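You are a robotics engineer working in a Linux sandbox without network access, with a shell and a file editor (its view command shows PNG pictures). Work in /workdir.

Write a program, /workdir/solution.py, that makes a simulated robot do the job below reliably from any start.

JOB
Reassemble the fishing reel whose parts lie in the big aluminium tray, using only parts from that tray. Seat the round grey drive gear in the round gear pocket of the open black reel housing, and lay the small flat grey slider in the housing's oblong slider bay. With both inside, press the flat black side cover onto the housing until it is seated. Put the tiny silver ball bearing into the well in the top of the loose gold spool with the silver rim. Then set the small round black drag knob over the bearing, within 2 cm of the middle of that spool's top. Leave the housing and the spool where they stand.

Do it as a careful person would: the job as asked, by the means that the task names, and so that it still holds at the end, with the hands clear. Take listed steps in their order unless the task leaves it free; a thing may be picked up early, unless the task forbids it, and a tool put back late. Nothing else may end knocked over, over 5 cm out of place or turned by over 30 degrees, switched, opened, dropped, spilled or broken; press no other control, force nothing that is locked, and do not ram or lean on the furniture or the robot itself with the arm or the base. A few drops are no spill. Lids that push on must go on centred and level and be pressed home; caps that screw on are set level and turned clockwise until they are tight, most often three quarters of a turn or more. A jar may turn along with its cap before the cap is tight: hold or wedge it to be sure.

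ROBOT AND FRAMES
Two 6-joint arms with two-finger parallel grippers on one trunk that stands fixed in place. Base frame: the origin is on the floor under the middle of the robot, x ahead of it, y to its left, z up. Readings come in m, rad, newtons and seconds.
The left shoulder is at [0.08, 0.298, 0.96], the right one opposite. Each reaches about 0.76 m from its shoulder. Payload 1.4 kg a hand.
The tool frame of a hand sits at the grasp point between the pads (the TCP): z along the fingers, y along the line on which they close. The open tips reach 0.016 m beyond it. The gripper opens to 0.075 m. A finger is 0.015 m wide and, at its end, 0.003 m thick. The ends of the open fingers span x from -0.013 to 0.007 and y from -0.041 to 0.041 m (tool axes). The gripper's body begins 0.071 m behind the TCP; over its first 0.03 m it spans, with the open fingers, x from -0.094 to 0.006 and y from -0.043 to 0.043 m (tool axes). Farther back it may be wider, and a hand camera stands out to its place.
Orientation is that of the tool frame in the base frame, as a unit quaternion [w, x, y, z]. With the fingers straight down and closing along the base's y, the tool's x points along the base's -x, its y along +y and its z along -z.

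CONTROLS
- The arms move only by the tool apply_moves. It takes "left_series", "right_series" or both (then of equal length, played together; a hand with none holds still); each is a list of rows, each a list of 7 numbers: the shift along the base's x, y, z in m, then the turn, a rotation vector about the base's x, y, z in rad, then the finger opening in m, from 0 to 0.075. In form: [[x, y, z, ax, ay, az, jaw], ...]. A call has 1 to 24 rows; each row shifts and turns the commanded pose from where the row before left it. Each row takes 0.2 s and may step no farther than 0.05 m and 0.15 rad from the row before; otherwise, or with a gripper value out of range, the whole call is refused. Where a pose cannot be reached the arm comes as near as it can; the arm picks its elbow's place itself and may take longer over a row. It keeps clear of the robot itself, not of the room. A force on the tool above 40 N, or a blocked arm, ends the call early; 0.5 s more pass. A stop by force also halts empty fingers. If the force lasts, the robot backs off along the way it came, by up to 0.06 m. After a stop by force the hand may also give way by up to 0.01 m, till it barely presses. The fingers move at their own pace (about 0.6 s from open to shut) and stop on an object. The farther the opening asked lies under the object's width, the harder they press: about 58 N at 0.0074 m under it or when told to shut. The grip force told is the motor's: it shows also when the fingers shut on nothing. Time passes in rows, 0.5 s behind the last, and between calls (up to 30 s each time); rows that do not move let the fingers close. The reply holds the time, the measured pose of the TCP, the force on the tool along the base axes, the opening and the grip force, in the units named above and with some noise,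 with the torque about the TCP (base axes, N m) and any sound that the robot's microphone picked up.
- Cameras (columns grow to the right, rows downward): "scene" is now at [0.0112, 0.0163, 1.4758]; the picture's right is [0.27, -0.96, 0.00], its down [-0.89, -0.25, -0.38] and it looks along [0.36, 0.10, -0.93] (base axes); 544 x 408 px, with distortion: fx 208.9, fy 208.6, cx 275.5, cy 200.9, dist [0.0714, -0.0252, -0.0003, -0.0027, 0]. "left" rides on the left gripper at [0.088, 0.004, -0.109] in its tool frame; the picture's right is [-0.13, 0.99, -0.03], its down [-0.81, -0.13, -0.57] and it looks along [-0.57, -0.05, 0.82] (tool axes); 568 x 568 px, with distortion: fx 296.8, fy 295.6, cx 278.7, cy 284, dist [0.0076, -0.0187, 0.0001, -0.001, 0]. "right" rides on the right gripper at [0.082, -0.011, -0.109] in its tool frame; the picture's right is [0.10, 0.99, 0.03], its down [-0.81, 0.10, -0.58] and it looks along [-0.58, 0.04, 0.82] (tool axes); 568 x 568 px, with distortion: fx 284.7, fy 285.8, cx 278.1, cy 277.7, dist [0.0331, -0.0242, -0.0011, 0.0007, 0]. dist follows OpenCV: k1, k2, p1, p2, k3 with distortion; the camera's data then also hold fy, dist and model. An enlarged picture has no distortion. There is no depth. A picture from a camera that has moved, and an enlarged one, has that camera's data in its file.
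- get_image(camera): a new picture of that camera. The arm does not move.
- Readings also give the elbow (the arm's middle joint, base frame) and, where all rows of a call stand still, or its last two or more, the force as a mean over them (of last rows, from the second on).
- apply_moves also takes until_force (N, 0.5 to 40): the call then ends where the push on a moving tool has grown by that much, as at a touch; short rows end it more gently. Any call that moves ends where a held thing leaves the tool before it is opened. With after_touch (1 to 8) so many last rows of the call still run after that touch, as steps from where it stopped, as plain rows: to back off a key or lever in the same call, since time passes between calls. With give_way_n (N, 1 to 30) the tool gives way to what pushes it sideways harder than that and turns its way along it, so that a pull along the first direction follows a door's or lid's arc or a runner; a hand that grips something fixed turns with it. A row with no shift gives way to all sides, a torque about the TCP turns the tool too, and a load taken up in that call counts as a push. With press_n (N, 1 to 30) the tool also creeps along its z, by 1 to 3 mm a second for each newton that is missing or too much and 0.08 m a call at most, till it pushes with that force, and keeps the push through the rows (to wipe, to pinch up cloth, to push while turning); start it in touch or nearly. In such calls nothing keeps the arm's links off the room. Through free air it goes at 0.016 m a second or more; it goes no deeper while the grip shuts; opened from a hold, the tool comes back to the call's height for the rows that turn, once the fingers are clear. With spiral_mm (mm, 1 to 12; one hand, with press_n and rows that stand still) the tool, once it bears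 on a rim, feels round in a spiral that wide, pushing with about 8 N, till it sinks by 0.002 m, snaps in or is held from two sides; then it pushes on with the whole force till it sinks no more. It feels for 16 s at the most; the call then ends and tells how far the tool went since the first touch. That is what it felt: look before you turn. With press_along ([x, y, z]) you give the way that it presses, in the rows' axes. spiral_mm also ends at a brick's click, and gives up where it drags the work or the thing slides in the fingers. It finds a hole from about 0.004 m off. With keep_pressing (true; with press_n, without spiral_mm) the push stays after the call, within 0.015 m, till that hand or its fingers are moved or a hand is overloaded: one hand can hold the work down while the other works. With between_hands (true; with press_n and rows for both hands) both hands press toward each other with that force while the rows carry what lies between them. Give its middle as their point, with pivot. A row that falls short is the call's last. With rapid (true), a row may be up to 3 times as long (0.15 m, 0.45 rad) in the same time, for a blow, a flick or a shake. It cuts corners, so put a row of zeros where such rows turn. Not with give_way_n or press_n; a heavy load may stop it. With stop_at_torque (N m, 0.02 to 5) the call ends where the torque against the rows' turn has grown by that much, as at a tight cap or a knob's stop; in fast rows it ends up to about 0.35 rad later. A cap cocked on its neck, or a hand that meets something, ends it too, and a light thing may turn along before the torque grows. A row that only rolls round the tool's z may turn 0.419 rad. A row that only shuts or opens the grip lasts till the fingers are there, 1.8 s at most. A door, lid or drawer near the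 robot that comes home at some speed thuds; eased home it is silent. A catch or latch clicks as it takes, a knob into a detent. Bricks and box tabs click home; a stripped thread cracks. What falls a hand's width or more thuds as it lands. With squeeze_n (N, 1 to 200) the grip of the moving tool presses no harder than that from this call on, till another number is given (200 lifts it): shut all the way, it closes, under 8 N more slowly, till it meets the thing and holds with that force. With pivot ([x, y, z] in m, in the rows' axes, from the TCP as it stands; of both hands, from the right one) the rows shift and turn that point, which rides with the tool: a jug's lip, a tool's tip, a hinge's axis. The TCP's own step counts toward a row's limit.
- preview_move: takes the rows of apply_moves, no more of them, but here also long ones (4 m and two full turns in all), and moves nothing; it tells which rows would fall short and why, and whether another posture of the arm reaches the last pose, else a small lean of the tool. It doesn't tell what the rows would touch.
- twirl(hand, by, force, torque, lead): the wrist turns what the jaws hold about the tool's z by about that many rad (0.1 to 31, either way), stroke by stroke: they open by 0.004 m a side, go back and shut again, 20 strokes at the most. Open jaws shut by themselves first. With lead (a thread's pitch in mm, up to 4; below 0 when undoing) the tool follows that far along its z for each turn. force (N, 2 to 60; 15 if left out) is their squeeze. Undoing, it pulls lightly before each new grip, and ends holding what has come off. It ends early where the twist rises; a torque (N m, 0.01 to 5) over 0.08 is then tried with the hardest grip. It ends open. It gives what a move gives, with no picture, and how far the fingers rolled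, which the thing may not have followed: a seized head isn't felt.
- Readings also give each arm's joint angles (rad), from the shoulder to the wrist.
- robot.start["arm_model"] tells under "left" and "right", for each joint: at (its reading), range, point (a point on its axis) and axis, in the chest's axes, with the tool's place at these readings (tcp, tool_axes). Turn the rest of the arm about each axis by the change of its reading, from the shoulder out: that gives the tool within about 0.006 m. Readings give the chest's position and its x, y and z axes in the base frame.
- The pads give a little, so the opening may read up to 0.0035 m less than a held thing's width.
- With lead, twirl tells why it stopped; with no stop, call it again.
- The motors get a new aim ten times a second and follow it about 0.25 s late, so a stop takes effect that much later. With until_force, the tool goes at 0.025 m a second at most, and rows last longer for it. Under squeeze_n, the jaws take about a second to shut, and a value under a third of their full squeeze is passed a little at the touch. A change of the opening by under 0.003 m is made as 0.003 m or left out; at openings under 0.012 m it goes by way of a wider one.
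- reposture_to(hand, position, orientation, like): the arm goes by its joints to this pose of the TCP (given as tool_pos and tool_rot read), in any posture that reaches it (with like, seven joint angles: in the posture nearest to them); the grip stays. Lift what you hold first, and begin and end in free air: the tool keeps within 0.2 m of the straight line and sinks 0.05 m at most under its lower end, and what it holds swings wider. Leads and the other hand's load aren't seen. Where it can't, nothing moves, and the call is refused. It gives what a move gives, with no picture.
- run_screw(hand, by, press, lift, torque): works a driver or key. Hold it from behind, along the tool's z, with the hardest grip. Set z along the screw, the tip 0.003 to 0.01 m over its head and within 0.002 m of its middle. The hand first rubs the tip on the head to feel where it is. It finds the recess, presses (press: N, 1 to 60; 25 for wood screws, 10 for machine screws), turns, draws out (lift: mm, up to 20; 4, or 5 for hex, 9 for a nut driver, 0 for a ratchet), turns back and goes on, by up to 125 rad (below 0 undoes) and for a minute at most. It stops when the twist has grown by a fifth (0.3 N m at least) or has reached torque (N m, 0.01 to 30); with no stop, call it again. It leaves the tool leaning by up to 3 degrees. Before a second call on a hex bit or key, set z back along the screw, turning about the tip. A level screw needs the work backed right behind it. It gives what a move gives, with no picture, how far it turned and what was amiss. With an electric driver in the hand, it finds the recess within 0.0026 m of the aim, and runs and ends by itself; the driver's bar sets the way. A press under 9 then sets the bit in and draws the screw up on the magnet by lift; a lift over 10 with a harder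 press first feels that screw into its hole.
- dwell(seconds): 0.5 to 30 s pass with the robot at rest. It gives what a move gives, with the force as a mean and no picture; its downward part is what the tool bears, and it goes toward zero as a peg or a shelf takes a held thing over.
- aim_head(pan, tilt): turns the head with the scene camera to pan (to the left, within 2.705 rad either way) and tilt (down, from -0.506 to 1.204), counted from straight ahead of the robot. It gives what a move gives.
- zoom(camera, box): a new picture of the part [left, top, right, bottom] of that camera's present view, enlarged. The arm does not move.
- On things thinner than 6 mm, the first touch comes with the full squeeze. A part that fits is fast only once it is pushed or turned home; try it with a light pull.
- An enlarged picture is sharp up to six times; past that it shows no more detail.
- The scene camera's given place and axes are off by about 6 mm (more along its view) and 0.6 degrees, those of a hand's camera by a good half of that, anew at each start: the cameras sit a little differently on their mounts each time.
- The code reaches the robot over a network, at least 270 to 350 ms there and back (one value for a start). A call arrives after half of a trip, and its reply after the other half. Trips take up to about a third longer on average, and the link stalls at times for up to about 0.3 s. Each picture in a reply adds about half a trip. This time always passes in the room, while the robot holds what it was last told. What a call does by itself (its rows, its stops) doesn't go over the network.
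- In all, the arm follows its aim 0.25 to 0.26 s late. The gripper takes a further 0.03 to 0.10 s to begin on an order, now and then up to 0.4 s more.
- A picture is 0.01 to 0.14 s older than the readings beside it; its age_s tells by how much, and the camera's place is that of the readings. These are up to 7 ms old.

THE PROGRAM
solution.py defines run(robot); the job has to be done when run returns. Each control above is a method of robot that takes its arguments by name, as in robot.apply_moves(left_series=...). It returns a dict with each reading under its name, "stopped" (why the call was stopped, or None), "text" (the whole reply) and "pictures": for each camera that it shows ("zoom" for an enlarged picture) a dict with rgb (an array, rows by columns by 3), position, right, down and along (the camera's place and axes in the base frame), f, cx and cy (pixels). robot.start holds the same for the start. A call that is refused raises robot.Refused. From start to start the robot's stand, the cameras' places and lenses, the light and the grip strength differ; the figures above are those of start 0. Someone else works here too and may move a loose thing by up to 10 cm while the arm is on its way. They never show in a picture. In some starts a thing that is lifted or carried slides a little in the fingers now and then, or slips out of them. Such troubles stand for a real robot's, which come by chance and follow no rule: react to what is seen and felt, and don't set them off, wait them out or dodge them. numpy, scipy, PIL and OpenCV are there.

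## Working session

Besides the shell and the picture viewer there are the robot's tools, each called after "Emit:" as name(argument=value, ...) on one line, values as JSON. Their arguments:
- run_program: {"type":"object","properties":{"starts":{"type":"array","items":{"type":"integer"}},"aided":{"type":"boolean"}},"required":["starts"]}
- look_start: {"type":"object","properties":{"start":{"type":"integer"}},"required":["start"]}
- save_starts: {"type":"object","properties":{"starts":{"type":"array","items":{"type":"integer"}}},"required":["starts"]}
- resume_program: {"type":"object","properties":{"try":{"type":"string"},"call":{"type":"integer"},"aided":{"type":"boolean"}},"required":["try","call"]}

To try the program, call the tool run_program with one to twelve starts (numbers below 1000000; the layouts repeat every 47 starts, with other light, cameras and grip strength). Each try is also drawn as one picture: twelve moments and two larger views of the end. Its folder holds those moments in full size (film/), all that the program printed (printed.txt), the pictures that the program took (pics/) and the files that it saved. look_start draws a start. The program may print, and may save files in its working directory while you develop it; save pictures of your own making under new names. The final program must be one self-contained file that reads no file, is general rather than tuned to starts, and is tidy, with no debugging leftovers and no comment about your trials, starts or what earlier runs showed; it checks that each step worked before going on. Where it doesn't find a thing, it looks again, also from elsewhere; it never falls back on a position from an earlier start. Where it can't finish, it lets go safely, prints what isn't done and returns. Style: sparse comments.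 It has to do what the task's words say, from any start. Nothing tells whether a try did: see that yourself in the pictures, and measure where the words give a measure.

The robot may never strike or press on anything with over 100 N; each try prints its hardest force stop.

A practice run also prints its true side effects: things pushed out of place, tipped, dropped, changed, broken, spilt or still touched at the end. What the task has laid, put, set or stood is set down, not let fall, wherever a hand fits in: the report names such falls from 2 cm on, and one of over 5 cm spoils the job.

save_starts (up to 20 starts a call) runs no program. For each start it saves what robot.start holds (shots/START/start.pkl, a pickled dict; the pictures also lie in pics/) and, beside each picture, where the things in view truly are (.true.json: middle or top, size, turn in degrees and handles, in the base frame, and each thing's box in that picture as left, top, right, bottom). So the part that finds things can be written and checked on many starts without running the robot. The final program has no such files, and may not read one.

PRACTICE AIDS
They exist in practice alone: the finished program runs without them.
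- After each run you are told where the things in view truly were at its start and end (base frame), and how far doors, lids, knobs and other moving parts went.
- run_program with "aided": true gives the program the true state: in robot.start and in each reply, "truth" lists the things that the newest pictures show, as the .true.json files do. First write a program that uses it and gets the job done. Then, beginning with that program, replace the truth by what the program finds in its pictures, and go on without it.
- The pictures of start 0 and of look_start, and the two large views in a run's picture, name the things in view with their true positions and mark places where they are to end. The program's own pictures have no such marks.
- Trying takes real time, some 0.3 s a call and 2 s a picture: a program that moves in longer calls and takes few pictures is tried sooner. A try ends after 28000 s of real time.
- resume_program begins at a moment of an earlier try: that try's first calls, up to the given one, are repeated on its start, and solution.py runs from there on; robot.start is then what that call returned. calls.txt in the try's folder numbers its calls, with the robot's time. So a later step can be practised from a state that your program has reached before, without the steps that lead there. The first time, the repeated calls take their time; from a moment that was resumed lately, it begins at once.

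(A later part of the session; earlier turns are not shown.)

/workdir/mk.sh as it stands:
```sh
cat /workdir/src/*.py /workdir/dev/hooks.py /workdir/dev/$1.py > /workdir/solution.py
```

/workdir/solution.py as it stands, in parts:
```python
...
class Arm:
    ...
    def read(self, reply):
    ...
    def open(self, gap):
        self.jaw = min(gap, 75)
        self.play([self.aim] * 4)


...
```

Emit:
run_program(starts=[101,102])

```text
start 101: the program ran to its end; ended at 444 s after 198 calls; force stops 0; side effects: none; picture: runs/031_start101/film.png
truly, at the start (base frame, m): main drive gear middle [0.512, -0.073, 0.773], turned 108.0 degrees; gear pocket top [0.482, 0.085, 0.767], turned -112.0 degrees; oscillation slider middle [0.497, 0.039, 0.768], turned -52.0 degrees; slider bay top [0.49, 0.101, 0.772], turned -112.0 degrees; open reel housing middle [0.459, 0.078, 0.773], turned -112.0 degrees; large ball bearing middle [0.313, 0.004, 0.766], turned 105.0 degrees; gold spool well top [0.319, 0.131, 0.787], turned -86.0 degrees; loose drag knob middle [0.382, 0.059, 0.769], turned -69.0 degrees; gold spool middle [0.319, 0.131, 0.78], turned -86.0 degrees; red screwdriver middle [0.383, -0.08, 0.77], turned -174.0 degrees; sandpaper strip middle [0.303, -0.116, 0.765], turned -57.0 degrees; sandpaper strip middle [0.322, -0.116, 0.764], turned -97.0 degrees; sandpaper strip middle [0.322, -0.099, 0.765], turned -50.0 degrees; sandpaper strip middle [0.306, -0.104, 0.764], turned -98.0 degrees; sandpaper strip middle [0.319, -0.127, 0.765], turned -159.0 degrees; sandpaper strip middle [0.297, -0.124, 0.765], turned -50.0 degrees
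truly, at the end (base frame, m): main drive gear middle [0.479, 0.082, 0.775], turned 139.0 degrees; gear pocket top [0.479, 0.082, 0.767], turned -111.0 degrees; oscillation slider middle [0.486, 0.098, 0.776], turned -111.0 degrees; slider bay top [0.486, 0.098, 0.772], turned -111.0 degrees; open reel housing middle [0.456, 0.075, 0.773], turned -111.0 degrees; large ball bearing middle [0.318, 0.133, 0.789], turned 121.0 degrees; gold spool well top [0.319, 0.132, 0.787], turned -86.0 degrees; loose drag knob middle [0.32, 0.133, 0.801], turned -66.0 degrees; gold spool middle [0.319, 0.132, 0.78], turned -86.0 degrees; green handled pliers middle [0.378, -0.335, 0.767], turned 179.0 degrees; green handled pliers handle middle [0.369, -0.346, 0.767], turned to 0.0 degrees (shut 0.0, open 32.0); small blue pliers handle middle [0.405, -0.31, 0.766], turned to 0.0 degrees (shut 0.0, open 32.0); stubby screwdriver middle [0.37, -0.219, 0.773], turned -152.0 degrees; small blue pliers middle [0.415, -0.301, 0.766], turned 172.0 degrees; bottle cap middle [0.584, -0.278, 0.969], turned -86.0 degrees; claw hammer middle [0.458, -0.376, 0.773], turned -154.0 degrees
truly, parts that move: green handled pliers handle turns from 0 (shut) to 32 (open) degrees: 0 at the start, 0 to 0 on the way, 0 at the end; small blue pliers handle turns from 0 (shut) to 32 (open) degrees: 0 at the start, 0 to 0 on the way, 0 at the end; blue banded reel crank turns from 0 (shut) to 360 (open) degrees: 0 at the start, 0 to 0 on the way, 0 at the end; multitool handle turns from 42 (shut) to 0 (open) degrees: 0 at the start, 0 to 0 on the way, 0 at the end
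The reel is assembled.

start 102: the program ran to its end; ended at 477 s after 212 calls; force stops 0; side effects: none; picture: runs/031_start102/film.png
truly, at the start (base frame, m): main drive gear middle [0.555, -0.09, 0.777], turned 169.0 degrees; gear pocket top [0.525, 0.068, 0.771], turned -112.0 degrees; oscillation slider middle [0.55, 0.007, 0.773], turned 141.0 degrees; slider bay top [0.532, 0.084, 0.776], turned -112.0 degrees; open reel housing middle [0.502, 0.061, 0.778], turned -112.0 degrees; large ball bearing middle [0.357, -0.01, 0.771], turned 110.0 degrees; gold spool well top [0.361, 0.114, 0.792], turned -86.0 degrees; loose drag knob middle [0.423, 0.04, 0.774], turned -172.0 degrees; gold spool middle [0.361, 0.114, 0.785], turned -86.0 degrees; reel side cover middle [0.373, 0.039, 0.773], turned -86.0 degrees; green handled pliers handle middle [0.413, -0.364, 0.772], turned to 0.0 degrees (shut 0.0, open 32.0); folded used tissue middle [0.444, 0.114, 0.771], its own corners [[0.435, 0.146, 0.769], [0.432, 0.145, 0.77], [0.432, 0.145, 0.77], [0.435, 0.145, 0.771]], 29% lying open; green handled pliers middle [0.422, -0.353, 0.772], turned 180.0 degrees; greasy tissue shred middle [0.356, -0.05, 0.772], turned -126.0 degrees; greasy tissue shred middle [0.414, -0.025, 0.772], turned -168.0 degrees; aluminium work tray middle [0.441, -0.006, 0.779], turned -86.0 degrees
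truly, at the end (base frame, m): main drive gear middle [0.524, 0.069, 0.78], turned -160.0 degrees; gear pocket top [0.524, 0.069, 0.771], turned -111.0 degrees; oscillation slider middle [0.533, 0.084, 0.781], turned 69.0 degrees; slider bay top [0.531, 0.085, 0.776], turned -111.0 degrees; open reel housing middle [0.501, 0.062, 0.778], turned -111.0 degrees; large ball bearing middle [0.36, 0.114, 0.794], turned 124.0 degrees; gold spool well top [0.361, 0.113, 0.792], turned -86.0 degrees; loose drag knob middle [0.362, 0.113, 0.806], turned -167.0 degrees; gold spool middle [0.361, 0.113, 0.785], turned -86.0 degrees; green handled pliers middle [0.422, -0.353, 0.772], turned 180.0 degrees; green handled pliers handle middle [0.413, -0.364, 0.772], turned to 0.0 degrees (shut 0.0, open 32.0); stubby screwdriver middle [0.434, -0.25, 0.778], turned -171.0 degrees; small blue pliers handle middle [0.449, -0.328, 0.771], turned to 0.0 degrees (shut 0.0, open 32.0); small blue pliers middle [0.459, -0.318, 0.771], turned 172.0 degrees; sandpaper strip middle [0.35, -0.164, 0.769], turned -60.0 degrees; sandpaper strip middle [0.361, -0.159, 0.769], turned -115.0 degrees
truly, parts that move: green handled pliers handle turns from 0 (shut) to 32 (open) degrees: 0 at the start, 0 to 0 on the way, 0 at the end; small blue pliers handle turns from 0 (shut) to 32 (open) degrees: 0 at the start, 0 to 0 on the way, 0 at the end; yellow lined reel crank turns from 0 (shut) to 360 (open) degrees: 0 at the start, 0 to 0 on the way, 0 at the end; blue banded reel crank turns from 0 (shut) to 360 (open) degrees: 0 at the start, 0 to 0 on the way, 0 at the end
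The reel is assembled.
```

View /workdir/runs/031_start101/film.png

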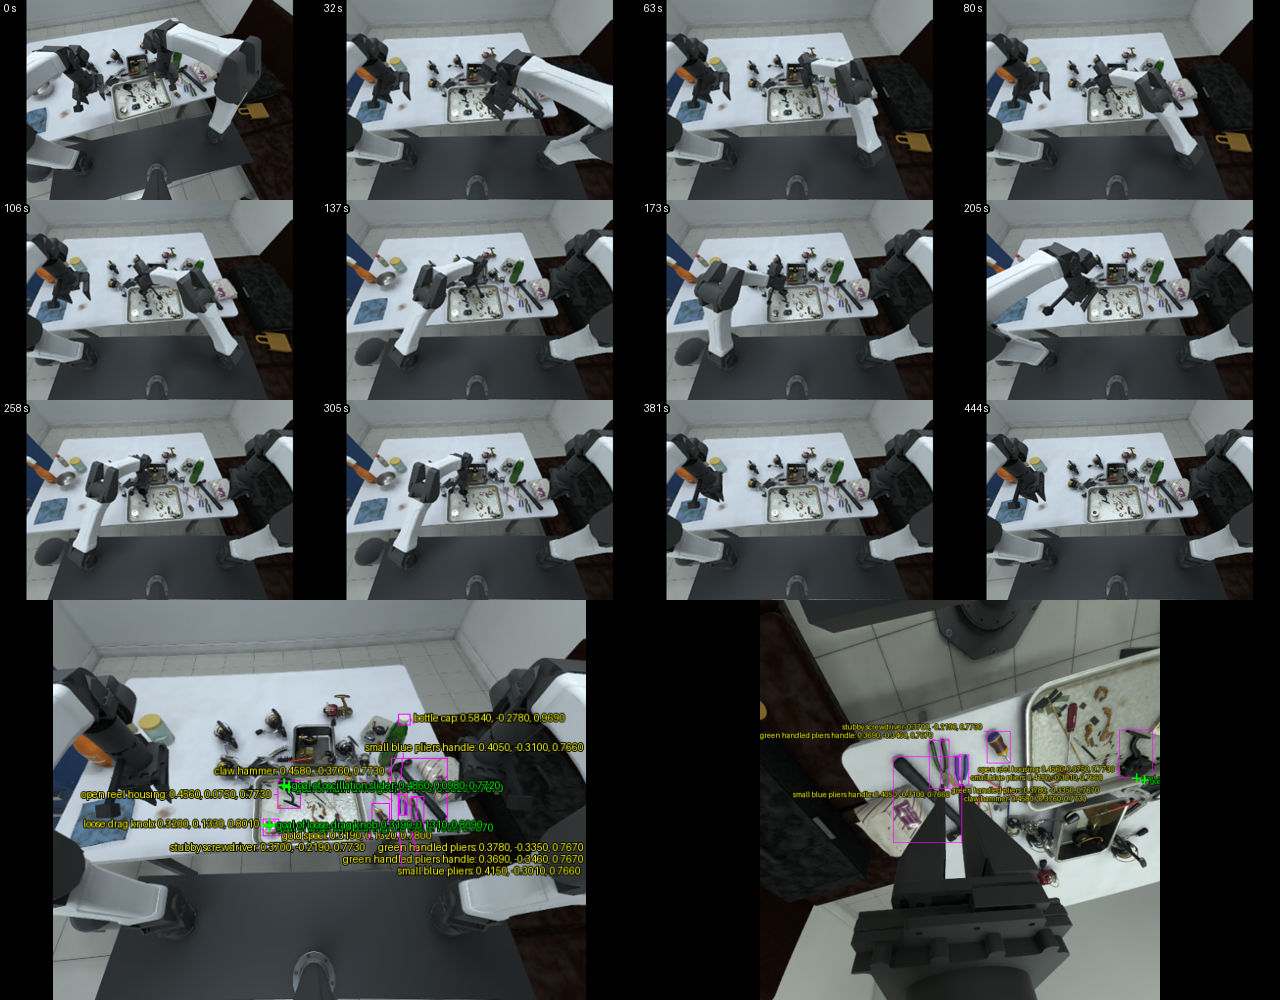

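```bash
cd /workdir; ls runs/031_start101 runs/031_start101/film; ls runs/031_start101/pics | tail -5; df -h /workdir | tail -1
```

```text
runs/031_start101:
calls.txt
film
film.png
pics
printed.txt
solution.py

runs/031_start101/film:
00_0s.png
01_32s.png
02_63s.png
03_80s.png
04_106s.png
05_137s.png
06_173s.png
07_205s.png
08_258s.png
09_305s.png
10_381s.png
11_444s.png
225_zoom.png
230_zoom.json
230_zoom.png
234_zoom.json
234_zoom.png
/dev/vda        252G  6.1G   76G   8% /
```

```bash
cd /workdir && cat > dev/ends.py <<'E'
import sys,glob,cv2,numpy as np
ims=[]
for d in sorted(glob.glob('/workdir/runs/'+sys.argv[1]+'*')):
    f=sorted(glob.glob(d+'/pics/*_zoom.png'),key=lambda s:int(s.split('/')[-1].split('_')[0]))[-1]
    im=cv2.imread(f); im=(255*(im/255.)**0.75).astype(np.uint8); im=cv2.resize(im,(600,450),interpolation=cv2.INTER_AREA)
    cv2.putText(im,d.split('/')[-1],(5,20),0,0.6,(0,0,255),2); ims.append(im)
c=min(3,len(ims))
while len(ims)%c: ims.append(ims[0]*0)
cv2.imwrite('/workdir/m.png',np.vstack([np.hstack(ims[i:i+c]) for i in range(0,len(ims),c)]))
E
python3 dev/ends.py 031
```

```text
(no output)
```

View /workdir/m.png

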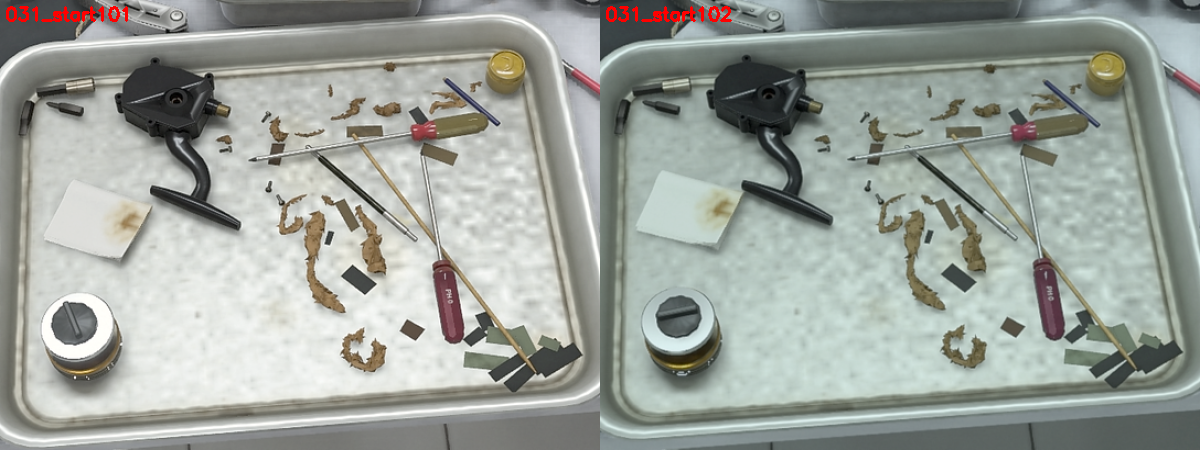

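```bash
cd /workdir && cp solution.py /tmp/solution_031.py && sh mk.sh t_all && python3 -c "import ast;ast.parse(open('solution.py').read())"
```

```text
(no output)
```

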